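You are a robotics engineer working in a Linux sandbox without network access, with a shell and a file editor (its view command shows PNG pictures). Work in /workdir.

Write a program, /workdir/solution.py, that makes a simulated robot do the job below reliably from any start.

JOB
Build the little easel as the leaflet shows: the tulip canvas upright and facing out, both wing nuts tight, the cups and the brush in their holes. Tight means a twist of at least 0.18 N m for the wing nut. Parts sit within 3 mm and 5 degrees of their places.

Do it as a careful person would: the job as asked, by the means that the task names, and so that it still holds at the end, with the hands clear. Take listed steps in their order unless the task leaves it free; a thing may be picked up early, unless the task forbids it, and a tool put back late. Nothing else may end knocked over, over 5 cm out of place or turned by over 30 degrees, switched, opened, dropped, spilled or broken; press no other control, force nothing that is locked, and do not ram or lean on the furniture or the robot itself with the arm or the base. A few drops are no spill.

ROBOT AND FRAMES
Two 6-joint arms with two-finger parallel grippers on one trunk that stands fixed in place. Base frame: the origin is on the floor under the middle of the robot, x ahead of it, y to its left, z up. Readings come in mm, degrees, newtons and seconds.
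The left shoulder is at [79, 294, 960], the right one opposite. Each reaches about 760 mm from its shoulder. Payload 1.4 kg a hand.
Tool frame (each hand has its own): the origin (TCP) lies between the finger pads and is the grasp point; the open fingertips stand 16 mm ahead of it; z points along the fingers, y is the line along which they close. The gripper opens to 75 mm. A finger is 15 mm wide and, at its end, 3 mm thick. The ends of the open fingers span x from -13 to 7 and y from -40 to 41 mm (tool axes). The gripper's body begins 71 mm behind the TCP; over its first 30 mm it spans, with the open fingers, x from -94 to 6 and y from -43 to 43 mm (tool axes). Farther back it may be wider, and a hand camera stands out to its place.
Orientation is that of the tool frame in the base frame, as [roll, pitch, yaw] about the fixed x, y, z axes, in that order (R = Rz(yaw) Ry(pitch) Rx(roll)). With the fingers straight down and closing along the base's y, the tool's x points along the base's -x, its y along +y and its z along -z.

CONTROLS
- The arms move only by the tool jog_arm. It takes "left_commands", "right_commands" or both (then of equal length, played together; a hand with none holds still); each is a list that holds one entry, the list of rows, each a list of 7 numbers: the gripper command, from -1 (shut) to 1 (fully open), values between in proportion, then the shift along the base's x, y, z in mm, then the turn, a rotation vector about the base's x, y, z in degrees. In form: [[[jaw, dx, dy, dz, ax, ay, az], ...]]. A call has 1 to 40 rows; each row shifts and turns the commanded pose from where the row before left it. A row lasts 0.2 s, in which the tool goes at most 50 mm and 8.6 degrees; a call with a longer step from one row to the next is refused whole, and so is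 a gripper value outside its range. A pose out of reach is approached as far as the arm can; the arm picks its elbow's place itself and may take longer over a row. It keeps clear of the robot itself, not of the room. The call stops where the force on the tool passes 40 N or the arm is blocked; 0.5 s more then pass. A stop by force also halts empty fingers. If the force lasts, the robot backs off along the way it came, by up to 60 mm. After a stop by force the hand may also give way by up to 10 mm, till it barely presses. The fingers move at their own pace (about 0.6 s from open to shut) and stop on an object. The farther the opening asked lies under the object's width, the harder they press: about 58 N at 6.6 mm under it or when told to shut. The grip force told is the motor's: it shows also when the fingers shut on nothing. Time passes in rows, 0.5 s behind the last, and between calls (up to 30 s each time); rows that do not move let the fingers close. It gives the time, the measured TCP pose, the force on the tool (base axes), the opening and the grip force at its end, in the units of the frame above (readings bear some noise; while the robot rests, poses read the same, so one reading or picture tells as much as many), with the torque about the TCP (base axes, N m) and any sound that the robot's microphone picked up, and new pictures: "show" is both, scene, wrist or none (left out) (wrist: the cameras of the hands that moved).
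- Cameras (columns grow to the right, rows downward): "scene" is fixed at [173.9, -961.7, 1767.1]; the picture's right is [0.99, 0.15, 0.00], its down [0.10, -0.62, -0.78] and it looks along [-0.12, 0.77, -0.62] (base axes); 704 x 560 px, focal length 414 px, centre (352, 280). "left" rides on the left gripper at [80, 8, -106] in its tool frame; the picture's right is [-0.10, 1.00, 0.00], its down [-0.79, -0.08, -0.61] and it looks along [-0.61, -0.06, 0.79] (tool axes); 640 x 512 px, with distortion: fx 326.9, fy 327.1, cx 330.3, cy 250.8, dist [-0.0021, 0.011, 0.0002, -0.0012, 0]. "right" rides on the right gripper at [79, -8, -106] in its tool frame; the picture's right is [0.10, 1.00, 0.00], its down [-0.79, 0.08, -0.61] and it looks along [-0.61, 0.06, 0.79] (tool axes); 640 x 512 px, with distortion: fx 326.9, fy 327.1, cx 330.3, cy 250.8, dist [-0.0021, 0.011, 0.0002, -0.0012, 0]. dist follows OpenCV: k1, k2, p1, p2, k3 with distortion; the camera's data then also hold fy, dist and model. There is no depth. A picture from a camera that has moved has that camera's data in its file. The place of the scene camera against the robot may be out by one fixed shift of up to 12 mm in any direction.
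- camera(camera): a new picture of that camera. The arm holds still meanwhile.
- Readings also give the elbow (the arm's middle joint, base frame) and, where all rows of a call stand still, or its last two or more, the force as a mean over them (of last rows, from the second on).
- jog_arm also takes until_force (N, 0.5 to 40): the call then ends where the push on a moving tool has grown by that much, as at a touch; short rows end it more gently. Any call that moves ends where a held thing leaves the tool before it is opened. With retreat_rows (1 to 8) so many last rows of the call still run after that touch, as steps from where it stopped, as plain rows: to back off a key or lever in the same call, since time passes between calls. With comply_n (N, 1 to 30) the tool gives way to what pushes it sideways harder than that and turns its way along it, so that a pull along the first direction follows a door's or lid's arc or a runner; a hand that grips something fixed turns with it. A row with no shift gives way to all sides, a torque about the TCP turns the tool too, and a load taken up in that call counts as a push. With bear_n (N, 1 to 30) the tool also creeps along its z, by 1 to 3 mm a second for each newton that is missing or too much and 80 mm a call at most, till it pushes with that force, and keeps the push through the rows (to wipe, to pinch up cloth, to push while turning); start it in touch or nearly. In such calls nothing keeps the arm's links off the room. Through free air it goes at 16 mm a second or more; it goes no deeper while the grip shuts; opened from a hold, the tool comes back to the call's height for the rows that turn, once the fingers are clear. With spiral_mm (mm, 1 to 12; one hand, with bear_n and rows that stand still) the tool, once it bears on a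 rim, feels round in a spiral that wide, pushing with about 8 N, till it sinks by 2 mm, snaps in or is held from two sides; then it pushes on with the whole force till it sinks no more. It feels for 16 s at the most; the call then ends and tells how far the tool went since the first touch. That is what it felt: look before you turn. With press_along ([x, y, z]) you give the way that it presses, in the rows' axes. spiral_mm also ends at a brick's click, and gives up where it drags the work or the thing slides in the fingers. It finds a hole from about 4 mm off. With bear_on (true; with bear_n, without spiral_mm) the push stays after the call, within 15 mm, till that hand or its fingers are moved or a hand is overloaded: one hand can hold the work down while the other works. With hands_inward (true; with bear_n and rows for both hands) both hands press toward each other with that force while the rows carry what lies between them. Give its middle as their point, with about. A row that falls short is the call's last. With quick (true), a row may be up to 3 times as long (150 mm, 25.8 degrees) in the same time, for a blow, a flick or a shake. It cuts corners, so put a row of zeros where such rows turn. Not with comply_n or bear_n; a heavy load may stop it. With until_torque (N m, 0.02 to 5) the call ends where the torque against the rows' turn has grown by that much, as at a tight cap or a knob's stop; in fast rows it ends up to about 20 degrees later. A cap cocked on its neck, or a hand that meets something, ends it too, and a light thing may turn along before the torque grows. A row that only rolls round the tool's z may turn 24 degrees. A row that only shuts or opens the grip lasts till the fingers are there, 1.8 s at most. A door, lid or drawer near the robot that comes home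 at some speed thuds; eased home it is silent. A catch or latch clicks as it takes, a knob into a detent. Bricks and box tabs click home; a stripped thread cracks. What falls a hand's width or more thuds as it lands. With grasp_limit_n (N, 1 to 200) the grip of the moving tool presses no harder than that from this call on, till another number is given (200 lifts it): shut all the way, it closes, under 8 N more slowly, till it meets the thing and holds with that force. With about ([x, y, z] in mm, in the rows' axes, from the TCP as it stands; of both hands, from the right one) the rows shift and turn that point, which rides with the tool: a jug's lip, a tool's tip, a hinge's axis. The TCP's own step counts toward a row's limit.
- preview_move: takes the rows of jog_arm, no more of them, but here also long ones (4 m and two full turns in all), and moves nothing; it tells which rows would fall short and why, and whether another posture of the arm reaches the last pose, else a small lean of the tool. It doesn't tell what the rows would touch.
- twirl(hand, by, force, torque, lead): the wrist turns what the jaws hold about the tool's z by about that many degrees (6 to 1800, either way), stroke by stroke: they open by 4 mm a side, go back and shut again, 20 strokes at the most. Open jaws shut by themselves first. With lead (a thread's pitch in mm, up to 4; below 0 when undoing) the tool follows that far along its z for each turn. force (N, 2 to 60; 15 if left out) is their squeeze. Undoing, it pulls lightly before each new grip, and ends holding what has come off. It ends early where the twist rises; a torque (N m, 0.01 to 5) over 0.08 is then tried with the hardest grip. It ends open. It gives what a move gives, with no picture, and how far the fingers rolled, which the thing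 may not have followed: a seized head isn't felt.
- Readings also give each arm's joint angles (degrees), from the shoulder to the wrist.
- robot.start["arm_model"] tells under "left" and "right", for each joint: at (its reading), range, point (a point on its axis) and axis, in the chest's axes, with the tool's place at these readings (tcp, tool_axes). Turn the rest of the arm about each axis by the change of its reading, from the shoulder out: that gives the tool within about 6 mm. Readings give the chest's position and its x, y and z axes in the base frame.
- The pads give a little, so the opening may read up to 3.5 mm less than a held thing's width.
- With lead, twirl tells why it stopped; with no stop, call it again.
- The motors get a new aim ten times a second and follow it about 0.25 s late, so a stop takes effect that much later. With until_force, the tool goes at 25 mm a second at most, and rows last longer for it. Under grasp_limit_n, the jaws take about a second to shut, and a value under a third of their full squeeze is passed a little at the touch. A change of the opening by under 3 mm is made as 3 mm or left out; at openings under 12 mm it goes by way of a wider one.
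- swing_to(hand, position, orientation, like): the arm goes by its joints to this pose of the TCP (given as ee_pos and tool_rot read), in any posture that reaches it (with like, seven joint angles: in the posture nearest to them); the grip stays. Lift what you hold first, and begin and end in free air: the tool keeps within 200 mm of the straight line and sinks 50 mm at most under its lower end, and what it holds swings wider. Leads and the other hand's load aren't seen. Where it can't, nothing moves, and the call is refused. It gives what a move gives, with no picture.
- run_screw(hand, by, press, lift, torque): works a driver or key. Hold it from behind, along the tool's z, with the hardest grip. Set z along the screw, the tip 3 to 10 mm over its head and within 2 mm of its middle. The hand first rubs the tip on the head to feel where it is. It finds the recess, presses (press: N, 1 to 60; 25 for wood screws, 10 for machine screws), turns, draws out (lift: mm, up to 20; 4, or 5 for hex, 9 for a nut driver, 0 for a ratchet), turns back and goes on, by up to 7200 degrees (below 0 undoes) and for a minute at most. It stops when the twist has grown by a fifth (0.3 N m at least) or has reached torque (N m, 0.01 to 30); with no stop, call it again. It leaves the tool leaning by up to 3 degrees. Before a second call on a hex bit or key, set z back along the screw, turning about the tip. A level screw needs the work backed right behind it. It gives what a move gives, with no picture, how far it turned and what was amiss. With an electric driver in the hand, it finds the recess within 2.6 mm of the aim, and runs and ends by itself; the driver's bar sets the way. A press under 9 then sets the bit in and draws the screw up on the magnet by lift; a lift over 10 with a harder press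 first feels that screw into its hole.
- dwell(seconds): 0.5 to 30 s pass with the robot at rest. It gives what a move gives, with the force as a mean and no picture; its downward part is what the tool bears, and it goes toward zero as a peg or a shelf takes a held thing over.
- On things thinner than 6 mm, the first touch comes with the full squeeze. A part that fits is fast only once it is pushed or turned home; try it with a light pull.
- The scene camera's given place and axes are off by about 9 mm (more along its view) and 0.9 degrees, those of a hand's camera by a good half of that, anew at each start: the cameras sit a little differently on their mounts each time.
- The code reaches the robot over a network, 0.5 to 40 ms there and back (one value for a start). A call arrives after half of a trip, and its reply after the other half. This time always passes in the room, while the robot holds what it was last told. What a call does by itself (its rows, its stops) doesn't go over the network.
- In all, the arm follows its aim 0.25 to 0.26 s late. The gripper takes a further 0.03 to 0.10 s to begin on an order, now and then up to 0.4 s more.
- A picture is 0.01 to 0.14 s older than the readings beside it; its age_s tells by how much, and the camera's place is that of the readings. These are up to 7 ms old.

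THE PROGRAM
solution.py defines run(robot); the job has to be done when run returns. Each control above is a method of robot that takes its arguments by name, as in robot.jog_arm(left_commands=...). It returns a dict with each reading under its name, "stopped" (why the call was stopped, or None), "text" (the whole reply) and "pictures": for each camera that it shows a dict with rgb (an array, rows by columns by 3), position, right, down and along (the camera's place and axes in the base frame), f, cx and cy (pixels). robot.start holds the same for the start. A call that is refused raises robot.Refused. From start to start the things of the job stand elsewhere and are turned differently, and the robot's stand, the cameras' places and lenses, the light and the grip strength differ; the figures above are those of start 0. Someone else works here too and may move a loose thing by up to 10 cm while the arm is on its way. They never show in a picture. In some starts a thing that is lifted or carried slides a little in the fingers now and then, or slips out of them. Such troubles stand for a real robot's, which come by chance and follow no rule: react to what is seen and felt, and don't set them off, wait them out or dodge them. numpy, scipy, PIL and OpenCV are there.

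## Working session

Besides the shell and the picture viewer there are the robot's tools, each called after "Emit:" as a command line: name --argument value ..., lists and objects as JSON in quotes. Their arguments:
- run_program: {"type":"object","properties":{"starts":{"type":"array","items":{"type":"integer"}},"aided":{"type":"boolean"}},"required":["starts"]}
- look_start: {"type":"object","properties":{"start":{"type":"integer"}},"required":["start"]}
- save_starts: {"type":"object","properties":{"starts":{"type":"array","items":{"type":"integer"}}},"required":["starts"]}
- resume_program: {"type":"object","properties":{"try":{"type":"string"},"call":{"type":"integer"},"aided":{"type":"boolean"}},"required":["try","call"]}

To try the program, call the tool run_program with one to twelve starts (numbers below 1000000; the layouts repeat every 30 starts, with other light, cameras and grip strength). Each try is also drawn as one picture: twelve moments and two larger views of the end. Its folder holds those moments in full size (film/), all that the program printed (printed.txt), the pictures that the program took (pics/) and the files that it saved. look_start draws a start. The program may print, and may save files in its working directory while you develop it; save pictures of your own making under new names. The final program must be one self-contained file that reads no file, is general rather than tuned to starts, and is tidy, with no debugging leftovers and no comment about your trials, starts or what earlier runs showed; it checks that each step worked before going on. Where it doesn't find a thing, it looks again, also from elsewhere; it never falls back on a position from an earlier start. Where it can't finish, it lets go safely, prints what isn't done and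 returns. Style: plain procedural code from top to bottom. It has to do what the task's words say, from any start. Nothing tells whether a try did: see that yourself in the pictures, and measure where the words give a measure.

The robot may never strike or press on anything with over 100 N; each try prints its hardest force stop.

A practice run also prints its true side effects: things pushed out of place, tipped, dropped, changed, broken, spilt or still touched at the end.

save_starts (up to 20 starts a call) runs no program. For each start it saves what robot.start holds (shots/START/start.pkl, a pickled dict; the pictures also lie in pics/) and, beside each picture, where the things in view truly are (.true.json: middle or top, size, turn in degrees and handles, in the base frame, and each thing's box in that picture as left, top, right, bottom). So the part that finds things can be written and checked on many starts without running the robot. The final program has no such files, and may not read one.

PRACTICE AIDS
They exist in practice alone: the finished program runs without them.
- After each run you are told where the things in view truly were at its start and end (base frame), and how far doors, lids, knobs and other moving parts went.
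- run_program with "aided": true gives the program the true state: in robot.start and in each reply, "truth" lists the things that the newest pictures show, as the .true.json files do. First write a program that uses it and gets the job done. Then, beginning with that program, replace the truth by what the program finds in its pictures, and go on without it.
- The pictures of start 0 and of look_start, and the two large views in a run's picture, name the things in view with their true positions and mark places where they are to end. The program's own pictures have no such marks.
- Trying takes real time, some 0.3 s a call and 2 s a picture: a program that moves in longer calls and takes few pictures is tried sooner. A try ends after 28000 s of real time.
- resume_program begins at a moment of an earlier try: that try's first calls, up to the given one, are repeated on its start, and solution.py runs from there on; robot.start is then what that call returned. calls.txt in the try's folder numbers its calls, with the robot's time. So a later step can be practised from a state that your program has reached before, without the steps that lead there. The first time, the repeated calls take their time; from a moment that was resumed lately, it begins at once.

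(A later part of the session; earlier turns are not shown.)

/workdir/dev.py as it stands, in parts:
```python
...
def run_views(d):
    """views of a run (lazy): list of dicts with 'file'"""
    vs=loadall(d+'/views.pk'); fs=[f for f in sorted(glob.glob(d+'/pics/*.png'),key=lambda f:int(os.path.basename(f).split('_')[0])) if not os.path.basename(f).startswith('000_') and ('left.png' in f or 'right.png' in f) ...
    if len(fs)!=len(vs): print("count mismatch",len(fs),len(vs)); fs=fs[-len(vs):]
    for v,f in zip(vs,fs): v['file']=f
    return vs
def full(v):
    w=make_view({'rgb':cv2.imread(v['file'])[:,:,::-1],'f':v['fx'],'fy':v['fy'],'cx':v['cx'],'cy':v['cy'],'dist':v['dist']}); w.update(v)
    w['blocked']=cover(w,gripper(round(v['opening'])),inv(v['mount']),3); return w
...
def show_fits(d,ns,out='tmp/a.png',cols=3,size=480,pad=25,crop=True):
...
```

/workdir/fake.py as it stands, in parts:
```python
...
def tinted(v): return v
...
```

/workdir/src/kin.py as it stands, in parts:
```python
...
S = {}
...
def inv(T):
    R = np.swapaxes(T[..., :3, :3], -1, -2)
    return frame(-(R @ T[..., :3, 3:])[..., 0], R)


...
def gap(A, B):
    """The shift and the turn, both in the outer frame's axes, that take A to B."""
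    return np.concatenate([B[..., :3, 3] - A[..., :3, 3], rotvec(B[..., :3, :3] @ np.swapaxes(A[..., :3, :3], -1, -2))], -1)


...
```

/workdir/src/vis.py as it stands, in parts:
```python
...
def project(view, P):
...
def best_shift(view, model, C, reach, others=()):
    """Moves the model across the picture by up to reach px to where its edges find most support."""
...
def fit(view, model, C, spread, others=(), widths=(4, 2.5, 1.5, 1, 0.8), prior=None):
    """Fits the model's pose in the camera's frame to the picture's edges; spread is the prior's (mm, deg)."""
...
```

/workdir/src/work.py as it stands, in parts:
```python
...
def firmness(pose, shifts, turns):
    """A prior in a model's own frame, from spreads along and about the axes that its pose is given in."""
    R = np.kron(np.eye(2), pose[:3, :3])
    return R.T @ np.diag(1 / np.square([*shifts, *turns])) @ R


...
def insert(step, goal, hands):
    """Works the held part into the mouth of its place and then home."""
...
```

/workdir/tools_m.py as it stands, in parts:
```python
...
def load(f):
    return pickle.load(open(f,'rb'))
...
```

```bash
cd /workdir && cat src/find.py; cat src/devlog.py
```

```text
# ---------------------------------------------------------------- finding things

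CELL = 2.0
GRID = np.stack(np.meshgrid(np.arange(100, 860, CELL), np.arange(-820, 840, CELL), [TABLE], indexing='ij'), -1)[:, :, 0]
COARSE = cv2.resize(GRID, None, fx=1 / 5, fy=1 / 5)
# Each colour's log(red / green) and log(blue / green), less the table's, and how far each may stray from that.
TINTS = {'table': ((0, -0.05), (0.12, 0.3)), 'wood': ((0.4, -0.14), (0.17, 0.25)), 'dark': ((0.6, -0.12), (0.22, 0.3)),
         'brass': ((0.37, -0.7), (0.3, 0.45)), 'blue': ((-0.22, 0.6), (0.3, 0.35)), 'paper': ((0.25, 0.15), (0.2, 0.3)),
         'steel': ((0.3, 0.08), (0.17, 0.2)), 'red': ((1.0, -0.1), (0.55, 0.45))}


def likeness(view, *colours):
    """How much each pixel is of each of these colours."""
    level = np.log(cv2.GaussianBlur(np.float32(view['rgb']), (0, 0), 0.7) + 3)
    tint = level[..., ::2] - level[..., 1:2]
    green = tint[::3, ::3][(tint[::3, ::3] < [-0.02, -0.2]).all(-1) & (view['blocked'][::3, ::3] == 0)]
    tint -= np.median(green, 0) if len(green) > 300 else np.float32([-0.12, -0.41])
    away = [(tint - np.float32(TINTS[colour][0])) / np.float32(TINTS[colour][1]) for colour in colours]
    return np.dstack([np.clip(1.5 - np.hypot(part[..., 0], part[..., 1]), 0, 1) for part in away])


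def pixels(view, points, mask=None):
    """Where the points lie in the view, and how finely it shows a level face there; with a mask, zero on it and outside."""
    P = apply(inv(view['pose']), points)
    uv, shown = project(view, P), P[..., 2] > 40
    shown &= ~hidden(points.reshape(-1, 3), view['pose'][:3, 3], PLATFORM['solids'], 3).reshape(shown.shape)
    if mask is not None:
        shown &= (uv > 2).all(-1) & (uv < np.array(mask.shape[::-1]) - 3).all(-1) & (sample(mask, uv) == 0)
    return uv, shown * (view['pose'][2, 3] - points[..., 2]) * 300 ** 2 / norm(P) ** 3


def covered(view):
    """The pixels that the hand and the known things take up."""
    mask = view['blocked']
    for thing in S['things'].values():
        mask = cover(view, thing['model'], inv(view['pose']) @ thing['pose'], 2, mask)
    return mask


def from_above(views, colour, levels):
    """A map of the table: 1 where something of that colour stands between the levels, -1 where it is bare, 0 if unknown."""
    total, weights = 0, 0.02
    for view in views:
        layers = np.dstack([likeness(view, colour, 'table'), np.float32(covered(view) == 0)])
        coarse = np.float32([np.dstack(pixels(view, COARSE + level * UP)) for level in levels])
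        maps = [cv2.resize(rough, GRID.shape[1::-1]) for rough in coarse]
        found = np.array([cv2.remap(layers, np.ascontiguousarray(fine[..., :2]), None, cv2.INTER_LINEAR) for fine in maps])
        weight = maps[0][..., 2] * (found[..., 2].min(0) > 0.99)
        total, weights = total + weight * (found[..., 0].min(0) - found[..., 1].max(0)), weights + weight
    return total / weights


def find_table(views):
    """Notes the low and the high corner of the green table top."""
    green = cv2.blur(from_above(views, 'wood', [0]), (5, 5)) < -0.3
    labels = cv2.connectedComponents(cv2.morphologyEx(green.astype(np.uint8), cv2.MORPH_OPEN, np.ones((7, 7))))[1]
    sizes = np.bincount(labels.ravel()) * (np.arange(labels.max() + 1) > 0)
    S['table'] = np.percentile(GRID[sizes[labels] > sizes.max() / 10][:, :2], [0.2, 99.8], axis=0)


def on_table(points, margin):
    return ((points[..., :2] > S['table'][0] + margin) & (points[..., :2] < S['table'][1] - margin)).all(-1)


def footprint(model, pose, border):
    """A filter that answers to the model's outline from above, with bare table round it."""
    bodies = [apply(pose, body['corners']) for body in model['solids']]
    bodies = [corners[:, 1::-1] / CELL for corners in bodies if corners[:, 2].min() < 15]
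    half = int(np.abs(np.vstack(bodies)).max()) + border + 2
    inside = np.zeros((2 * half + 1,) * 2, np.uint8)
    for corners in bodies:
        cv2.fillConvexPoly(inside, cv2.convexHull(np.round((corners + half) * 8).astype(np.int32)), 1, shift=3)
    outside = cv2.dilate(inside, np.ones((2 * border + 1,) * 2)) - inside
    return np.float32(inside / inside.sum() - outside / outside.sum())


def centred(model, rest):
    """The resting pose, shifted so that the middle of what lies on the table is at the origin."""
    corners = apply(rest, np.vstack([body['corners'] for body in model['solids']]))
    low = corners[corners[:, 2] < 15]
    return frame(-(low.min(0) + low.max(0)) / 2 * [1, 1, 0]) @ rest


def guesses(views, kind, count):
    """The likeliest places of a thing of that kind, by its colour and its outline from above, each with its score."""
    model = KINDS[kind].get('sign', KINDS[kind]['model'])
    rest, seen = centred(model, KINDS[kind]['rest']), from_above(views, KINDS[kind]['colour'], KINDS[kind]['levels'])
    best, yaws = np.zeros(seen.shape, np.float32), np.zeros(seen.shape)
    for yaw in range(0, 360, 5 if np.ptp(bounds(model)) > 60 else 15):
        score = cv2.filter2D(seen, -1, footprint(model, rz(yaw) @ rest, 3))
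        yaws[score > best], best = yaw, np.maximum(score, best)
    best *= on_table(GRID, 10)
    for _ in range(count):
        cell = np.unravel_index(best.argmax(), best.shape)
        yield best[cell], [frame(GRID[cell]) @ rz(yaws[cell] + flip) @ rest for flip in ((0, 60, 120) if kind == 'nut' else (0, 180))]
        best[norm(GRID - GRID[cell]) < 20] = 0


def mouth_shown(view, pose):
    """Over 0 if the cup's end in view is as the pose has it, dark if open and bright if closed; 0 if no end shows."""
    eye = unit(apply(inv(pose), view['pose'][:3, 3]) - 21 * UP)
    side = apply(rz(np.arange(-50, 51, 10)), 16.5 * unit(eye * [1, 1, 0]) + 21 * UP)
    uv, weight = pixels(view, apply(pose, np.vstack([(0, 0, 42 * (eye[2] > 0)), side])), view['blocked'])
    blue = sample(np.float32(view['rgb'][..., 2]), uv)
    log('mouth', eye[2], blue[0] / np.median(blue[1:]), weight[0])
    return eye[2] * (0.4 * np.median(blue[1:]) - blue[0]) * (abs(eye[2]) > 0.35 and weight[0] > 0.4)


def judge(views, name, reach):
    """Refines a thing's place in the views. Gives the share of its edges that they bear out."""
    thing = S['things'][name]
    results = [sight(view, name, reach, max(reach, 4)) for view in views]
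    weights = np.array([r['count'] / norm(r['C'][:3, 3]) for r in results]) ** 2 + 1e-9
    trust = weights * np.array([r['support'] for r in results]) ** 6 + 1e-15
    thing['pose'] = nudged(thing['pose'], np.average([gap(thing['pose'], r['pose'])[[0, 1, 5]] for r in results], 0, trust))
    if thing['kind'] == 'tipped cup' and sum(mouth_shown(view, thing['pose']) for view in views) <= 0:
        return 0
    return np.average([r['support'] for r in results], 0, weights) * min(max(r['count'] for r in results) / 45, 1)


def locate(views, name, hints=(), least=0.85):
    """Searches the views for a thing, among all that is not known yet, and notes it if found. Gives the places that look like it."""
    kind, masks, found = name.split()[0], [covered(view) for view in views], []
    points, ways = KINDS[kind]['model']['points'], [kind] + ['tipped cup'] * (kind == 'cup' and len(hints) > 0)
    tries = [(0.3 if k else 0.6, [pose]) for k, pose in enumerate(hints)]
    for k, (score, poses) in enumerate(tries + [guess for way in ways for guess in guesses(views, way, 5) if guess[0] > 0.42]):
        shown = [np.sqrt(pixels(view, apply(poses[0], points), mask)[1].clip(0)).sum() for view, mask in zip(views, masks)]
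        best = [tinted(views[k]) for k in np.argsort(shown)[-3:]]
        for pose in poses:
            S['things'][name] = easel(pose) if kind == 'base' else new_thing(kind, pose)
            judge(best, name, np.clip(np.ptp(points, axis=0).max() / 12, 5, 30))
            support = judge(best, name, 2) * on_table(S['things'][name]['pose'][:3, 3], 0)
            thing = S['things'].pop(name)
            inside = room(apply(thing['pose'], fill(thing['model'], 8)[:, None, :3]), np.zeros(1), scenery(S['things'])) < 0
            if inside.mean() < 0.25 or k < len(hints):
                found.append((support + score / 3, support, score, thing))
    log('locate', name, *[np.array(f[1:3]) for f in sorted(found, key=lambda f: -f[0])[:4]])
    found.sort(key=lambda f: -f[0])
    S['things'].update([(name, thing) for total, support, score, thing in found if support > least - 0.35 and total > least][:1])
    return [apply(thing['pose'], points.mean(0)) for total, support, score, thing in found if score > 0.62]


def learn_from_base(views):
    """Finds the base while the arms' errors are still unknown, and learns them from where each view shows it."""
    def fits(pose, reach):
        return [fit(view, BASE, best_shift(view, BASE, inv(view['pose']) @ pose, reach), [30, 30, 30, 8, 8, 8],
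                    widths=(8, 6, 4, 2.5, 1.5, 1, 0.8)) for view in views]

    poses = [pose for score, pair in guesses(views, 'base', 2) for pose in pair]
    pose, results = max(((pose, fits(pose, 45)) for pose in poses), key=lambda p: sum(r['support'] ** 4 * r['count'] for r in p[1]))
    S['marks'] = [pose]
    for _ in range(3):
        good = [(view, r) for view, r in zip(views, results) if r['support'] > 0.75 and r['count'] > 100]
        log('base', S['marks'][0][:2, 3], yaw_of(S['marks'][0]), [(r['count'], round(r['support'], 2)) for r in results if r['count']])
        if not good:
            raise Trouble('the base was not found')
        S['sights'] = []
        for view, result in good:
            note_sight(view, result, 0)
        calibrate()
        for view in views:
            view['pose'] = camera_pose(view['hand'], view['q'])
        results = fits(S['marks'][0], 8)
    S['things']['base'] = easel(S['marks'][0])


SPOTS = GRID[30::8, ::8].reshape(-1, 3) + 8 * UP


def look_round(wanted, nearest):
    """Takes a view, from that distance or farther, of as much as it can of the spots of the table that are wanted."""
    options = []
    for hand in SIDE:
        for point, distance in zip(S['chance'].choice(SPOTS, 6, p=wanted / wanted.sum()), nearest + np.array([0, 0, 60, 60, 120, 180])):
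            for T in lookouts(hand, point, distance, scenery(S['things']) + S['keep_off'])[:5]:
                view = dict(S['blank'][hand], pose=T @ S['mount'][hand])
                options.append((wanted @ np.minimum(pixels(view, SPOTS, covered(view))[1], (240 / nearest) ** 2), hand, T))
    for gain, hand, T in sorted(options, key=lambda option: -option[0])[:5]:
        with contextlib.suppress(Trouble):
            park(OTHER[hand])
            travel(hand, T, 75)
            return [look(hand)]
    return []


def on_rack(kind):
    """The free places on the rack where a washer might lie or the brush might stand."""
    seats = [(x, y, 16) for x in (-10, 0, 10) for y in (-55, -100)] + [(x, y, 8) for x in (-15, -5, 5, 15) for y in (-32, -38, -72, -82, -116)]
    if kind == 'brush':
        return [S['things']['rack']['pose'] @ shift(z=4)]
    taken = np.array([thing['pose'][:3, 3] for thing in S['things'].values()])
    return [pose for pose in S['things']['rack']['pose'] @ frame(seats) if norm(pose[:3, 3] - taken).min() > 18]


def hunt(name, views=()):
    """Looks for a thing till it is found: round where it was, wherever else it could lie, and closely at what is like it."""
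    views, wanted, hints = list(views), on_table(SPOTS, 15) * np.clip(8 - SPOTS[:, 0] / 100, 1e-3, 1), []
    lost = S['things'].get(name)
    if lost:
        corners = apply(lost['pose'], np.vstack([body['corners'] for body in lost['model']['solids']]))
        if corners[:, 2].max() > TABLE + 20:
            for hand in SIDE:
                park(hand)
            S['keep_off'] = [(np.eye(4), corners.min(0) - [100, 100, 0], corners.max(0) + [100, 100, 0])]
        hints = [S['things'].pop(name)['pose']] + (on_rack(lost['kind']) if lost['kind'] in ('washer', 'brush') else [])
        wanted *= 0.01 + np.exp(-(norm((SPOTS - corners.mean(0))[:, :2]) / 90) ** 2)
    fresh, suspects, visited = views, [], [np.zeros(3)]
    for attempt in range(16):
        for some in ([views, fresh][:1 + (len(views) > len(fresh))] if fresh else []):
            suspects = (locate(some, name, hints, 0.85 - 0.011 * attempt) if name not in S['things'] else []) + suspects
        if name in S['things']:
            S['things'][name]['hunted'] = True
            if name == 'canvas':
                turn_tulips_front(views, lost['pose'][:3, 1])
            S['doubts'].discard(name)
            S['keep_off'] = []
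            return views
        for view in fresh:
            wanted *= np.exp(-2.5 * pixels(view, SPOTS, covered(view))[1].clip(0, 1))
        if suspects and 2 * len(visited) < attempt + 3:
            visited.append(min(suspects, key=lambda spot: (norm(spot - visited) < 25).sum()))
            fresh = look_round(np.exp(-norm(SPOTS - visited[-1]) / 15), 170)
        else:
            fresh = look_round(wanted, 220)
        views = views + fresh
    S['things'].update({name: lost} if lost else {})
    raise Trouble('the ' + name + ' was not found')


def turn_tulips_front(views, back=np.zeros(3)):
    """Gives the canvas the pose, of the two that its outline allows, that has the red of the tulips on its front.

    The way that its back faced before, if known, counts as well.
    """
    thing = S['things']['canvas']
    red = {-1: [0.05 * thing['pose'][:3, 1] @ back], 1: [0.0]}
    for view in views:
        side = int(np.sign(apply(inv(thing['pose']), view['pose'][:3, 3])[1]))
        face = np.stack(np.meshgrid(np.arange(-60, 60, 2), [6 * side], np.arange(35, 80, 2)), -1).reshape(-1, 3)
        uv, weight = pixels(view, apply(thing['pose'], face), view['blocked'])
        red[side] += [sample(likeness(view, 'red')[..., 0], uv[weight > 0]).mean() - 0.02] if (weight > 0).mean() > 0.7 else []
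    log('tulips', red)
    if sum(red[1]) > sum(red[-1]):
        thing['pose'] = thing['pose'] @ rz(180)


SURVEY = [(250, 440, 990, -70, 0), (400, 370, 1020, 5, 25), (300, 330, 1000, 0, 0), (300, 200, 990, -90, 0),
          (330, 110, 1000, -80, 22), (400, 110, 1020, -15, 25), (310, 100, 990, -20, 0)]
SOUGHT = ['leaflet', 'ledge', 'rack', 'clamp', 'upright 1', 'upright 2', 'crossbar', 'stand',
          'cup 1', 'cup 2', 'peg 1', 'peg 2', 'nut 1', 'nut 2']


def add_contents(name, views):
    """Adds the parts that a holder holds."""
    things = S['things']
    if name == 'stand':
        things['stand']['model'] = STAND
        things['canvas'] = new_thing('canvas', things['stand']['pose'] @ shift(z=5))
        turn_tulips_front(views)
    if name == 'rack':
        for part, seat in (('brush', (0, 0, 4)), ('washer 1', (0, -55, 16)), ('washer 2', (0, -100, 16))):
            things[part] = new_thing(part.split()[0], things['rack']['pose'] @ shift(*seat))


def survey():
    """Learns the arms' errors and finds all that is on the table."""
    views = []
    park('right')
    for hand in SIDE:
        park(hand)
        find_camera(hand)
        for place in SURVEY:
            travel(hand, posture(hand, *place))
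            views.append(look(hand))
        park(hand)
    find_table(views)
    learn_from_base(views)
    find_table(views)
    for name in SOUGHT:
        locate(views, name)
        if name in S['things']:
            add_contents(name, views)
    for name in SOUGHT:
        if name not in S['things']:
            views = hunt(name, views)
            add_contents(name, views)
    log('things', {name: np.round([*thing['pose'][:2, 3], yaw_of(thing['pose'])]).tolist() for name, thing in S['things'].items()}, S['table'])
import pickle, time, os
np.set_printoptions(precision=2,suppress=True,linewidth=220)
D={'n':0,'v':0,'log':None,'calls':[],'t0':time.process_time()}
def log(*a):
    if D['log'] is None: D['log']=open('log.txt','w')
    print(f"[{D['n']}]",*[round(float(x),2) if isinstance(x,(float,np.floating)) else x for x in a],file=D['log']); D['log'].flush()
def log_call(hand,part,options):
    D['n']+=1; r=S['now']
    with open('calls.pk','ab') as f: pickle.dump(dict(n=D['n'],hand=hand,aims=part[[0,-2,-1]],rows=len(part)-1,options=options,jaw=S['jaw'][hand],now={k:v for k,v in r.items() if k!='pictures'}),f)
    if r['stopped'] or 'reach' in r['text']: log('!!',hand,r['stopped'],[l for l in r['text'].split('\n') if 'reach' in l])
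def log_view(view,reply):
    D['n']+=1; view['n']=D['n']
    d={k:v for k,v in view.items() if k not in ('rgb','gx','gy','blocked')}; d['mount']=S['mount'][view['hand']]; d['truth']=D['truth']=reply.get('truth')
    with open('views.pk','ab') as f: pickle.dump(d,f)
def truth(name,hand=None):
    r=S['robot'].camera(camera=hand or 'scene'); D['n']+=1
    return [t for t in r.get('truth',[]) if t['name']==name]
def log_fit(view,name,model,result,others,delta):
    log('  fit',name,'n',result['count'],'sup',result['support'],delta)
    pts=contour(view,model,result['C'],others)[0]
    with open('fits.pk','ab') as f: pickle.dump(dict(n=view['n'],name=name,uv=project(view,apply(result['C'],pts)),C=result['C'],support=result['support']),f)
def checkpoint(**extra):
    with open('state_%d.pk'%D['n'],'wb') as f: pickle.dump(({k:v for k,v in S.items() if k not in('robot','now','views')},{k:v for k,v in S['now'].items() if k!='pictures'},extra),f)
def restore(robot,path):
    s,now,extra=pickle.load(open(path,'rb')); S.clear(); S['pressing']=None; S.update(s); S['robot']=robot; S['now']=now; D['n']=int(path.split('_')[-1][:-3]); return extra
def log_truth(name=None):
    kinds={'base':'base','upright':'upright','peg':'peg','ledge':'canvas ledge','canvas':'tulip','clamp':'clamp','crossbar':'crossbar','washer':'washer','nut':'nut','cup':'cup','brush':'brush'}
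    tr=D.get('truth') or []; b=[t for t in tr if t['name']=='easel base']
    if b: D['base']=shift(*b[0]['centre'])@shift(z=13)@rz(b[0]['yaw'])
    if 'base' not in D: return
    for t in tr:
        if name is None or kinds[name.split()[0]] in t['name']:
            p=apply(inv(D['base']),t['centre'])
            if abs(p[0])<130 and abs(p[1])<85: log('  TRUTH',t['name'],p,'yaw',wrap(t['yaw']-yaw_of(D['base'])),'tilt',t['tilt'],t['foot_top_z'])
def restore_at(robot,run,n):
    import glob
    d=glob.glob('/workdir/runs/'+run+'*')[0]; k=max(k for k in [int(f.split('_')[-1][:-3]) for f in glob.glob(d+'/state_*.pk')] if k<=n); extra=restore(robot,d+'/state_%d.pk'%k); D['n']=n
    with open(d+'/calls.pk','rb') as f:
        while f.peek(1):
            c=pickle.load(f)
            if k<c['n']<=n: S['now']=c['now']; h=c['hand']; S['aim'][h]=c['aims'][-1]; S['jaw'][h]=c['jaw']; S['goal'][h]=tool(h)
    return extra
def log_end():
    log('END',S['done'],S['now']['time'],time.process_time()-D['t0']); print('calls',D['n'],'cpu',round(time.process_time()-D['t0']))
def log_swing(hand): D['n']+=1
```

```bash
cd /workdir && export OMP_NUM_THREADS=1 && cat dev.py | head -70; awk -F'[][]' '$2>=355 && $2<=445' runs/047_start185/log.txt | cut -c1-170 | grep -v settle | head -90
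```

```text
import sys,os,glob
os.chdir('/workdir')
for f in ('kin','vis','models','parts','ctl','plan','find'):
    if os.path.exists(f'src/{f}.py'): exec(compile(open(f'src/{f}.py').read(),f'src/{f}.py','exec'))
from tools_m import *
np.set_printoptions(precision=2,suppress=True,linewidth=180)
def campose(p): return frame(p['position'],Rotation.from_matrix(np.array([p['right'],p['down'],p['along']]).T).as_matrix())
def draw(view,items,scale=3,crop=None,pad=15,flip=True):
    im=view['rgb'][:,:,::-1].astype(np.uint8); uvs=[]
    for model,C,*o in items:
        pts,_,_=contour(view,model,C,*o); uvs.append(project(view,apply(C,pts)))
    if crop is None:
        a=np.vstack(uvs); crop=(max(0,int(a[:,0].min()-pad)),max(0,int(a[:,1].min()-pad)),int(a[:,0].max()+pad),int(a[:,1].max()+pad))
    im=im[crop[1]:crop[3],crop[0]:crop[2]]
    if scale>50: scale=scale/max(im.shape[:2])
    im=cv2.resize(im,None,fx=scale,fy=scale,interpolation=cv2.INTER_CUBIC)
    for k,uv in enumerate(uvs):
        for u,v in (uv-crop[:2]+0.5)*scale-0.5: cv2.circle(im,(int(u*8),int(v*8)),8,((255,255,0),(255,0,255),(0,255,0),(0,0,255))[k%4],-1,cv2.LINE_AA,3)
    return np.ascontiguousarray(im[::-1,::-1]) if flip else im
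def rectify(view,C,x0,x1,y0,y1,z,s=6,grid=10):
    g=np.stack(np.meshgrid(x0+(np.arange((x1-x0)*s))/s,y1-np.arange((y1-y0)*s)/s,[z]),-1)[:,:,0]
    im=sample(view['rgb'],project(view,apply(C,g)))[:,:,::-1].astype(np.uint8).copy(); ov=im.copy()
    for x in range(int(np.ceil(x0/grid))*grid,x1,grid):
        cv2.line(ov,((x-x0)*s,0),((x-x0)*s,9999),(255,255,255),1); cv2.putText(im,str(x),((x-x0)*s+1,10),0,0.35,(255,255,0),1)
    for y in range(int(np.ceil(y0/grid))*grid,y1,grid):
        cv2.line(ov,(0,(y1-y)*s),(9999,(y1-y)*s),(255,255,255),1); cv2.putText(im,str(y),(0,(y1-y)*s-1),0,0.35,(255,255,0),1)
    return cv2.addWeighted(im,0.75,ov,0.25,0)
import json
def run_views(d):
    """views of a run (lazy): list of dicts with 'file'"""
    vs=loadall(d+'/views.pk'); fs=[f for f in sorted(glob.glob(d+'/pics/*.png'),key=lambda f:int(os.path.basename(f).split('_')[0])) if not os.path.basename(f).startswith('000_') and ('left.png' in f or 'right.png' in f)]
    if len(fs)!=len(vs): print("count mismatch",len(fs),len(vs)); fs=fs[-len(vs):]
    for v,f in zip(vs,fs): v['file']=f
    return vs
def full(v):
    w=make_view({'rgb':cv2.imread(v['file'])[:,:,::-1],'f':v['fx'],'fy':v['fy'],'cx':v['cx'],'cy':v['cy'],'dist':v['dist']}); w.update(v)
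    w['blocked']=cover(w,gripper(round(v['opening'])),inv(v['mount']),3); return w
def rd(r,h): return frame(r[h+'_ee_pos'],Rotation.from_euler('xyz',r[h+'_tool_rot'],degrees=True).as_matrix())
def log(*a): pass
def truth_pose(t):
    c=np.array(t['centre'],float); n=t['name']; T=shift(*c)@rz(t['yaw'])
    return T
def calibrated(d,verbose=False):
    """survey views of a run, calibrated against the base (found by truth)"""
    vs=[full(v) for v in run_views(d)]
    S.clear(); S.update(sights=[],errors={h:ARM_USUAL.copy() for h in SIDE},mount={})
    for v in vs: S['mount'][v['hand']]=v['mount']
    tr={}
    for v in vs:
        for t in v['truth'] or []: tr[(t['name'],tuple(t['centre']))]=t
    b=[t for t in tr.values() if t['name']=='easel base'][0]
    S['marks']=[truth_pose(b)@shift(z=13)]
    vs=[v for v in vs if v['opening']>70]
    for rnd in range(2):
        S['sights']=[]
        for v in vs:
            v['pose']=camera_pose(v['hand'],v['q']); C=inv(v['pose'])@S['marks'][0]
            if rnd==0: C=best_shift(v,BASE,C,45)
            r=fit(v,BASE,C,[30,30,30,8,8,8],widths=(8,6,4,2.5,1.5,1,.8))
            if verbose: print(v['n'],r['count'],round(r['support'],2))
            if r['support']>.75 and r['count']>100: note_sight(v,r,0)
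        calibrate()
    for v in vs: v['pose']=camera_pose(v['hand'],v['q'])
    return vs,list(tr.values())
def show_fits(d,ns,out='tmp/a.png',cols=3,size=480,pad=25,crop=True):
    fs=loadall(d+'/fits.pk'); vs={v['n']:v for v in run_views(d)}; ims=[]
    for n in ns:
        im=cv2.imread(vs[n]['file']); own=[f for f in fs if f['n']==n]
        a=np.vstack([f['uv'] for f in own]+[np.zeros((0,2))])
        c=(max(0,int(a[:,0].min()-pad)),max(0,int(a[:,1].min()-pad)),int(a[:,0].max()+pad),int(a[:,1].max()+pad)) if len(a) and crop else (0,0,640,512)
[356] gripped peg 2 13.0 54.3 [-0.35 -0.06  0.48]
[357] lifted [-2.15 -0.97 -5.12  0.01  0.67 -0.09]
[362] === FIT peg 2 left 14.83
[366]   fit peg 2 n 131 sup 0.43 [ 1.49 -5.62  2.05  0.    0.06  2.13]
[366] TROUBLE the peg 2 is not where it was 
[371]   fit peg 2 n 156 sup 0.78 [-1.43  1.47 -1.19  0.02 -0.03 -0.92]
[371]   fit peg 2 n 157 sup 0.78 [-0.03  0.01 -1.23  0.03 -0.03 -0.06]
[371]   fit peg 2 n 158 sup 0.77 [-1.63 -0.62 -1.24  0.04 -0.03  3.33]
[371]   fit peg 2 n 157 sup 0.78 [ 0.04 -0.04 -1.23  0.03 -0.03  0.18]
[371]   fit peg 2 n 161 sup 0.28 [  0.09   0.43  -0.74  -0.01  -0.01 -10.95]
[371]   fit peg 2 n 161 sup 0.28 [ 0.13  0.04 -0.72  0.01 -0.01 -1.34]
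[371]   fit peg 2 n 162 sup 0.61 [  2.17   0.54  -1.29   0.05   0.02 -12.78]
[371]   fit peg 2 n 161 sup 0.59 [ 0.32  0.07 -1.03  0.06  0.02 -1.11]
[371]   fit peg 2 n 161 sup 0.32 [ 7.61  3.47 -0.08  0.03  0.02 -9.43]
[371]   fit peg 2 n 161 sup 0.32 [ 0.38 -0.    0.14  0.03  0.01 -1.3 ]
[371]   fit peg 2 n 72 sup 0.2 [  4.4  -15.83   0.23   0.    -0.01  -7.91]
[371]   fit peg 2 n 79 sup 0.21 [-1.99 -2.75  0.1  -0.   -0.01 -1.64]
[371]   fit peg 2 n 97 sup 0.11 [ 5.23 -9.34  0.12  0.01 -0.   -7.01]
[371]   fit peg 2 n 95 sup 0.13 [-0.7   1.44 -0.03  0.   -0.01 -4.91]
[371] locate peg 2 [0.78 1.05] [0.78 0.6 ] [0.59 0.71] [0.28 1.05]
[371] === MOVE peg 2 right 14.45 0.0 [ 274.22 -352.25]
[373]   fit peg 2 n 158 sup 0.85 [ 1.53 -0.29 -0.41  0.08  0.06  1.15]
[378] gripped peg 2 13.2 54.9 [ 0.59 -0.04  0.57]
[379] lifted [-2.1   0.5  -3.2   0.17  0.56  0.05]
[384] === FIT peg 2 left 10.02
[388]   fit peg 2 n 137 sup 0.37 [-1.63  0.67  0.35 -0.06 -0.02 -5.58]
[388] TROUBLE the peg 2 is not where it was 
[393]   fit peg 2 n 162 sup 0.57 [ 1.01 -0.23 -0.57  0.   -0.04  0.5 ]
[393]   fit peg 2 n 162 sup 0.62 [-0.1   0.02 -0.61  0.   -0.03 -0.35]
[393]   fit peg 2 n 162 sup 0.59 [-0.81  0.44 -0.52  0.   -0.04 -0.72]
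[393]   fit peg 2 n 162 sup 0.57 [-0.01  0.03 -0.56 -0.   -0.04 -0.03]
[393]   fit peg 2 n 161 sup 0.2 [  2.93   0.48   0.08  -0.     0.02 -18.33]
[393]   fit peg 2 n 160 sup 0.29 [-2.7   1.58 -0.02 -0.01  0.02 -7.65]
[393]   fit peg 2 n 159 sup 0.43 [-0.57  0.42 -0.47  0.01 -0.03 -0.56]
[393]   fit peg 2 n 159 sup 0.43 [ 0.01  0.   -0.48  0.01 -0.03 -0.06]
[393]   fit peg 2 n 162 sup 0.22 [ 8.14  1.1   0.01 -0.    0.   -2.54]
[393]   fit peg 2 n 162 sup 0.23 [ 0.24 -0.08  0.06  0.    0.   -1.04]
[393]   fit peg 2 n 163 sup 0.36 [-6.03 -7.55 -0.25  0.01  0.05 -9.18]
[393]   fit peg 2 n 163 sup 0.36 [-0.33 -0.07 -0.13  0.01  0.04 -1.96]
[393]   fit peg 2 n 155 sup 0.32 [-2.89 12.15  0.29  0.02 -0.    2.24]
[393]   fit peg 2 n 155 sup 0.32 [-0.07  0.32 -0.01  0.03  0.    0.5 ]
[393]   fit peg 2 n 0 sup 0.0 [-2.7   3.56  1.17  0.55  0.26  0.47]
[393]   fit peg 2 n 37 sup 0.01 [-0.54 -0.55 -0.04  0.   -0.    0.01]
[393]   fit peg 2 n 69 sup 0.02 [ 0.52 -0.88 -0.01 -0.   -0.    0.93]
[393]   fit peg 2 n 0 sup 0.0 [-0.78 -0.31 -0.66 -0.1   0.14  0.05]
[393]   fit peg 2 n 0 sup 0.0 [-0.02 -3.79 -4.56 -0.83  0.11 -0.09]
[393]   fit peg 2 n 0 sup 0.0 [-1.03 -0.35 -0.71 -0.11  0.11  0.1 ]
[393]   fit peg 2 n 41 sup 0.71 [-19.25 -13.36  -0.87  -0.01   0.01   4.33]
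[393]   fit peg 2 n 40 sup 0.7 [-0.33 -1.3  -0.12 -0.01  0.01  0.45]
[393] locate peg 2 [0.57 1.57] [0.62 0.6 ] [0.29 1.57] [0.43 1.11]
[393] === FIT peg 2 left 12.96
[397]   fit peg 2 n 137 sup 0.24 [ -3.05  -0.99   0.12  -0.03  -0.03 -11.02]
[397] TROUBLE the peg 2 is not where it was 
[402]   fit peg 2 n 158 sup 0.85 [-1.34 -0.04 -0.86  0.11  0.03 -0.78]
[402]   fit peg 2 n 158 sup 0.85 [-0.   -0.   -0.87  0.11  0.02 -0.02]
[402]   fit peg 2 n 158 sup 0.85 [-0.17  0.43 -0.88  0.11  0.03 -1.53]
[402]   fit peg 2 n 158 sup 0.85 [-0.    0.   -0.87  0.11  0.02 -0.03]
[402]   fit peg 2 n 150 sup 0.28 [ -0.52  -0.37   0.07   0.     0.01 -14.13]
[402]   fit peg 2 n 164 sup 0.18 [ 2.76 -1.7  -0.05  0.   -0.03 -9.1 ]
[402]   fit peg 2 n 163 sup 0.65 [ 0.87  0.4  -0.43  0.06  0.06 -4.17]
[402]   fit peg 2 n 163 sup 0.66 [ 0.06  0.02 -0.41  0.06  0.06 -0.34]
[402]   fit peg 2 n 160 sup 0.18 [ 5.7   2.65 -0.05  0.   -0.02 11.98]
[402]   fit peg 2 n 160 sup 0.23 [-0.65  7.23 -0.14 -0.   -0.01  2.92]
[402]   fit peg 2 n 35 sup 0.0 [ 0.25  0.07  0.    0.   -0.   -0.08]
[402]   fit peg 2 n 57 sup 0.07 [ 1.6  -0.33  0.    0.    0.    0.44]
[402]   fit peg 2 n 0 sup 0.0 [ 2.7  -1.51  1.21 -0.45 -0.56  0.32]
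[402]   fit peg 2 n 0 sup 0.0 [ 0.72  0.32 -0.11  0.08 -0.14  0.1 ]
[402]   fit peg 2 n 41 sup 0.04 [ 1.   -2.11  0.02 -0.   -0.   -0.84]
[402]   fit peg 2 n 44 sup 0.04 [ 0.11 -0.45  0.01 -0.   -0.   -0.03]
[402]   fit peg 2 n 0 sup 0.0 [ 2.38 -2.34 -0.21 -0.4  -0.45  0.44]
[402]   fit peg 2 n 0 sup 0.0 [ 0.59 -0.84  0.08 -0.16 -0.1   0.13]
[402]   fit peg 2 n 98 sup 0.45 [ -3.88   0.21  -0.29  -0.01   0.   -12.2 ]
[402]   fit peg 2 n 98 sup 0.45 [-0.21  0.05 -0.28 -0.01  0.   -1.13]
[402]   fit peg 2 n 81 sup 0.16 [-0.97 -2.08 -0.01  0.01 -0.   -5.79]
[402]   fit peg 2 n 80 sup 0.13 [ 0.35 -0.08 -0.01  0.   -0.   -1.87]
[402] locate peg 2 [0.85 1.39] [0.85 0.6 ] [0.66 0.93] [0.18 1.39]
[402] === FIT peg 2 left 15.63
[406]   fit peg 2 n 137 sup 0.35 [ 1.7   1.75  0.43 -0.04  0.01  3.09]
[406] TROUBLE the peg 2 is not where it was 
[411]   fit peg 2 n 158 sup 0.62 [-1.07 -1.11 -1.31  0.06  0.09 -0.73]
[411]   fit peg 2 n 158 sup 0.62 [-0.03 -0.   -1.32  0.06  0.09 -0.06]
[411]   fit peg 2 n 158 sup 0.62 [-1.23  1.3  -1.35  0.05  0.1  -2.19]
[411]   fit peg 2 n 158 sup 0.62 [-0.05  0.02 -1.32  0.06  0.09 -0.17]
[411]   fit peg 2 n 165 sup 0.28 [ -0.85   0.59  -0.08   0.     0.03 -11.3 ]
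[411]   fit peg 2 n 165 sup 0.26 [-0.02  0.35  0.12  0.01  0.07 -1.64]
[411]   fit peg 2 n 162 sup 0.44 [ 0.14  1.51 -0.7   0.05  0.09 -5.53]
[411]   fit peg 2 n 162 sup 0.43 [-0.01 -0.06 -0.69  0.05  0.09  0.  ]
[411]   fit peg 2 n 160 sup 0.17 [ 5.41  3.95 -0.13  0.01  0.   11.35]
[411]   fit peg 2 n 151 sup 0.21 [ 2.    7.08 -0.13 -0.01  0.   -7.39]
[411]   fit peg 2 n 0 sup 0.0 [-1.36 -4.3   2.44 -1.    0.16 -0.27]
```

```bash
cd /workdir && export OMP_NUM_THREADS=1 && python -c "
from dev import *
show_fits('runs/047_start185',[366,388,397,406,429,373],'tmp/a.png',3,420,45)
"; awk -F'[][]' '$2>=412 && $2<=470' runs/047_start185/log.txt | grep -E '===|TROUBLE|gripped' | cut -c1-150
```

```text
[420] gripped peg 2 13.0 55.2 [-0.3   0.17 -0.45]
[426] === FIT peg 2 left 10.86
[429] TROUBLE the peg 2 is not where it was 
[434] === FIT peg 2 left 13.31
[437] TROUBLE the peg 2 is not where it was 
[441] === FIT peg 2 left 15.71
[452] gripped peg 2 13.2 54.8 [-0.46 -1.67  2.97]
[458] TROUBLE the peg 2 has slid in the fingers 
[467] === MOVE peg 2 right 19.48 0.0 [ 483.73 -233.04]
```

View /workdir/tmp/a.png

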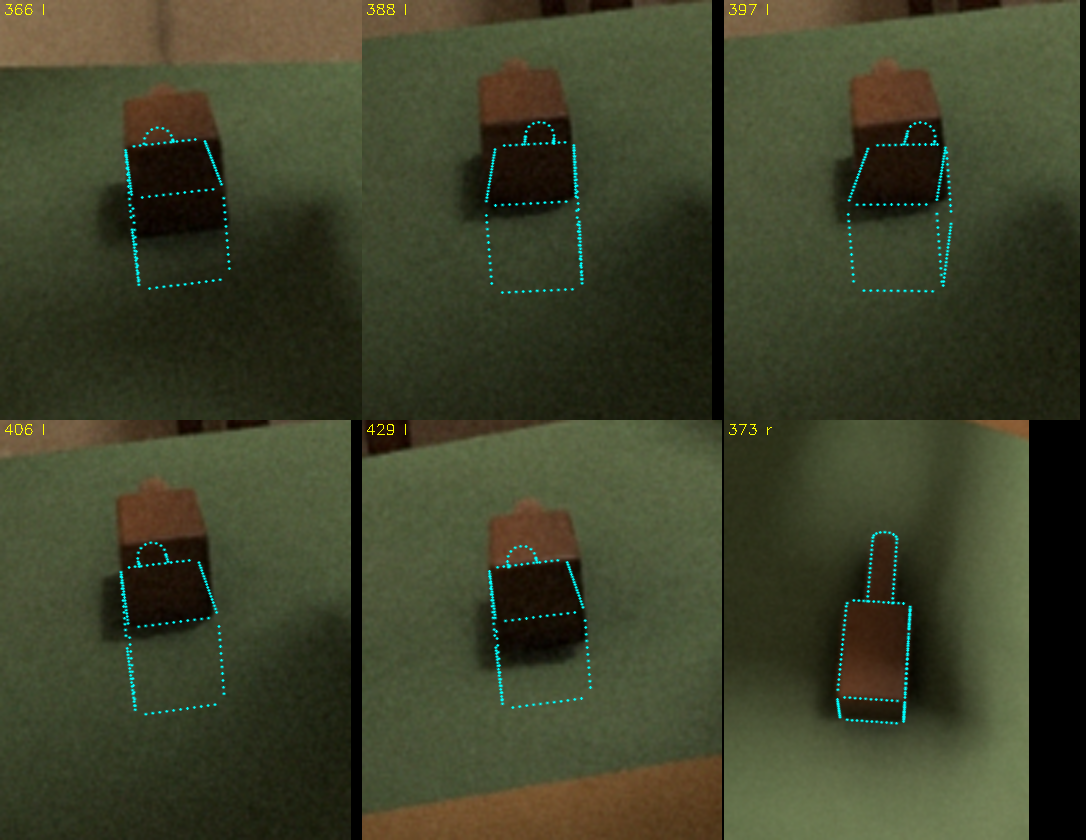

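```bash
cd /workdir && export OMP_NUM_THREADS=1 && sed -n '/^def best_shift/,/^def [a-z_]*(/p' src/vis.py | head -40; sed -n '/^def fit/,/^def best/p' src/vis.py | head -60; cat tmp/t172.py; grep calibrate runs/047_start185/log.txt | tail -1 | cut -c1-400
```

```text
def best_shift(view, model, C, reach, others=()):
    """Moves the model across the picture by up to reach px to where its edges find most support."""
    points, tangents, _ = contour(view, model, C, others)
    if len(points) < 8:
        return C
    pick = slice(None, None, max(1, len(points) // 150))
    uv, normal = image_edges(view, C, points[pick], tangents[pick])
    s = np.arange(-reach, reach + 0.1, 1.5)
    shifts = np.stack(np.meshgrid(s, s), -1).reshape(-1, 2)
    across, along = strength(view, uv + shifts[:, None], normal)
    score = np.clip(across - along, 0, 0.1).mean(1) * (1 - 0.15 * (shifts ** 2).sum(1) / reach ** 2)
    du, dv = shifts[score.argmax()]
    middle = apply(C, points.mean(0))
    goal = middle + np.array([du / view['fx'], dv / view['fy'], 0]) * middle[2]
    axis = np.cross(unit(middle), unit(goal))
    return frame(R=rot(np.degrees(axis))) @ C


def fit(view, model, C, spread, others=(), widths=(4, 2.5, 1.5, 1, 0.8), prior=None):
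def fit(view, model, C, spread, others=(), widths=(4, 2.5, 1.5, 1, 0.8), prior=None):
    """Fits the model's pose in the camera's frame to the picture's edges; spread is the prior's (mm, deg)."""
    prior = C if prior is None else prior
    hold = np.diag(1 / np.square(spread)) if np.ndim(spread) == 1 else spread
    result = {'C': C, 'support': 0.0, 'count': 0, 'info': np.zeros((6, 6))}
    for width in widths:
        points, tangents, ids = contour(view, model, C, others)
        if len(points) < 8:
            return result
        uv, normal = image_edges(view, C, points, tangents)
        offsets, weights = find_edges(view, uv, normal, int(2.5 * width + 1))
        J = slope(view, C, points, normal)
        away = untwist(inv(prior) @ C)
        x = np.zeros(6)
        for _ in range(4):
            w = weights * np.exp(-0.5 * ((offsets - (J @ x)[:, None]) / width) ** 2)
            total = w.sum(1)
            goal = (w * offsets).sum(1) / (total + 1e-9)
            trust = total / (total + 0.3)
            info = (J * trust[:, None]).T @ J / 2.0
            x = np.linalg.solve(info + hold, J.T @ (trust * goal) / 2.0 - hold @ away)
        C = C @ twist(x)
    near = (np.minimum(2 * weights, 1) * (np.abs(offsets - (J @ x)[:, None]) < 1.3)).max(1)
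    return {'C': C, 'support': near.mean(), 'count': len(points), 'info': info,
            'ids': ids, 'miss': goal - J @ x, 'trust': trust, 'J': J, 'points': points}


def cover(view, model, C, grow=0, mask=None):
    """The picture's pixels that the model's bodies cover."""
    mask = np.zeros(view['blocked'].shape, np.uint8) if mask is None else mask
    own = np.zeros_like(mask)
    for body in model['solids']:
        P = apply(C, body['corners'])
        if P[:, 2].min() > 5:
            uv = np.clip(project(view, P), -2000, 2500)
            cv2.fillConvexPoly(own, cv2.convexHull(np.round(uv * 4).astype(np.int32)), 1, shift=2)
    if grow:
        kernel = cv2.getStructuringElement(cv2.MORPH_ELLIPSE, (2 * abs(grow) + 1,) * 2)
        own = cv2.dilate(own, kernel) if grow > 0 else cv2.erode(own, kernel)
    return mask | own


def fit_views(items, C, spread, widths=(3, 2, 1.5, 1, 0.8)):
    """Fits one pose to several (view, model) pairs."""
    prior, hold = C, np.diag(1 / np.square(spread))
    for width in widths:
        results = [fit(view, model, C, spread, widths=(width,)) for view, model in items]
        info = sum(r['info'] for r in results)
        pull = sum((r['info'] + hold) @ untwist(inv(C) @ r['C']) for r in results)
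        C = C @ twist(np.linalg.solve(info + hold, pull - hold @ untwist(inv(prior) @ C)))
    return C, np.mean([r['support'] for r in results])


def find_mount(hand, views):
    """Where the hand's camera truly sits, from the fingers' outline at several openings."""
    C = inv(mount(hand))
    across, deep = np.arange(-11, 11.1, 1.0), np.arange(-21, 21.1, 1.5)
    shifts = np.stack(np.meshgrid(across, across, deep), -1).reshape(-1, 3)
    items = [(view, finger_edges(hand, view['opening'])) for view in views]
    score = 0
import sys
sys.path.insert(0,'/workdir')
from dev import *
for f in ('work','job'): exec(compile(open(f'src/{f}.py').read(),f'src/{f}.py','exec'))
import pickle,time
def log_fit(*a): pass
d='runs/'+sys.argv[1]; name=sys.argv[2]; n0=int(sys.argv[3]); ns=list(map(int,sys.argv[4].split(',')))
s,now,_=pickle.load(open(f'{d}/state_{n0}.pk','rb')); S.update(s); S['now']=now
for v in run_views(d):
    if v['n'] in ns:
        v=tinted(full(v)); t0=time.time(); r=sight(v,name,21)
        print(v['n'],r['count'],round(r['support'],2),gap(S['things'][name]['pose'],r['pose']),'lean',gap(S['things'][name]['pose'],v['pose']@r['C'])[3:],round(time.time()-t0,2),[(t['centre'],t['tilt']) for t in v['truth'] if name in t['name'] and 'ledge' not in t['name'] and 'clamp' not in t['name']],S['things'][name]['pose'][:3,3])
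[83] calibrate 17 [2.08 9.04] [ 0.1 -0.3  0.2  6.3 -0.   0.6 -0.   0.   0.1  0.5  0.5 -0.  29.2  2.1 -3.4 -0.1 -0.3 -1.  -0.2  0.   0. ] [ 0.  -0.  -0.2 -2.   0.4  1.6  0.   0.   0.1  0.4  0.6  0.  -6.  -1.4  2.3 -0.1  0.  -0.7 -0.  -0.   0. ]
```

```bash
cd /workdir && export OMP_NUM_THREADS=1 && cat > tmp/t180.py <<'E'
import sys
sys.path.insert(0,'/workdir')
from dev import *
for f in ('work','job'): exec(compile(open(f'src/{f}.py').read(),f'src/{f}.py','exec'))
import pickle,time
def log_fit(*a): pass
d='runs/'+sys.argv[1]; name=sys.argv[2]; ns=list(map(int,sys.argv[3].split(',')))
ks=sorted(int(f.split('_')[-1][:-3]) for f in glob.glob(d+'/state_*.pk'))
for v in run_views(d):
    if v['n'] in ns:
        s,now,_=pickle.load(open(f"{d}/state_{max(k for k in ks if k<v['n'])}.pk",'rb')); S.update(s); S['now']=now
        v=tinted(full(v)); th=S['things'][name]; prior=inv(v['pose'])@th['pose']
        st=best_shift(v,th['model'],prior,50)
        r=fit(v,th['model'],st,firmness(th['pose'],(8,8,8),(2,2,4)),(),(6,4,2.5,1.5,1,.8),prior)
        tr=[t for t in v['truth'] if 'peg' in t['name']]
        print(v['n'],v['hand'],r['count'],round(r['support'],2),gap(th['pose'],v['pose']@r['C']),'px',project(v,st[:3,3])-project(v,prior[:3,3]),'believed',th['pose'][:3,3],[t['centre'] for t in tr][-1:], 'q',v['q'], 'cam',v['pose'][:3,3])
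E
python tmp/t180.py 047_start185 "peg 2" 366,388,397,406,429,437,373,444; grep -n "ARM_USUAL\|ARM_SPREAD" src/kin.py; sed -n '/^def true_pose/,/^def /p' src/kin.py
```

```text
366 left 128 0.96 [-0.44 -1.14 11.77 -0.47  0.52  1.  ] px [-0.48 24.77] believed [ 300.12 -367.06  747.  ] [[299.0, -363.0, 747.0]] q [72.94 72.37 41.04  7.92 92.2   1.22] cam [ 251.47 -219.84  812.37]
373 right 157 0.88 [ 1.62 -0.48 -1.29  1.    0.79  1.25] px [2.49 0.99] believed [ 298.65 -365.57  747.  ] [[299.0, -363.0, 747.0]] q [-23.81  20.06 127.28  40.08  83.8   46.1 ] cam [ 266.9  -292.24  913.  ]
388 left 108 0.78 [ 0.39  1.49 13.59 -0.42  0.3  -0.13] px [ 2.51 26.24] believed [ 274.22 -352.25  747.  ] [[274.0, -350.0, 747.0]] q [ 70.64  69.58  44.63  12.06  75.   -14.18] cam [ 281.58 -196.76  818.29]
397 left 114 0.89 [-0.94 -3.08 12.67 -0.66  0.94 -0.05] px [ 1.03 29.18] believed [ 275.17 -352.48  747.  ] [[274.0, -350.0, 747.0]] q [ 70.6   69.75  44.02  12.42  75.39 -13.95] cam [ 282.05 -197.24  819.58]
406 left 111 0.86 [ 1.26 -0.82 12.49 -0.46  0.35  0.84] px [ 4.   24.76] believed [ 273.83 -352.52  747.  ] [[274.0, -350.0, 747.0]] q [ 70.67  69.55  44.56  12.18  74.83 -14.51] cam [ 281.82 -196.99  818.84]
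429 left 107 0.89 [ 0.33 -3.56 11.83 -0.67  0.56  0.26] px [ 5.49 24.78] believed [ 269.71 -323.52  747.  ] [[268.0, -323.0, 747.0]] q [ 67.12  66.99  48.74  16.68  60.86 -30.47] cam [ 321.18 -176.87  817.58]
437 left 110 0.86 [-1.17 -3.93 11.81 -0.43  0.8   0.12] px [ 2.5  24.78] believed [ 270.  -324.2  747. ] [[268.0, -323.0, 747.0]] q [ 67.54  70.61  39.95  24.85  62.52 -31.33] cam [ 321.49 -178.    824.21]
444 left 108 0.9 [ 1.12 -2.45 11.55 -0.85  0.7   0.51] px [ 5.49 21.8 ] believed [ 267.77 -325.84  747.  ] [[268.0, -323.0, 747.0]] q [ 67.25  67.61  47.54  17.09  60.71 -30.45] cam [ 320.81 -179.53  817.49]
162:ARM_USUAL = np.array([0] * 6 + [0, 0.02, 0.08, 0.45, 0.45, 0] + [0] * 9)
163:ARM_SPREAD = np.array([0.5, 0.8, 0.8, 2, 1.5, 3] + [1e-3, 0.02, 0.08, 0.2, 0.3, 1e-3] + [2.5, 2.5, 3] + [0.4, 0.4, 0.7, 0.2, 0.2, 0.15])
def true_pose(hand, q):
    """Where the tool truly is when the motors read q."""
    return frame(S['errors'][hand][12:15]) @ forward(hand, true_joints(hand, q))


def solve_arm(hand, T):
```

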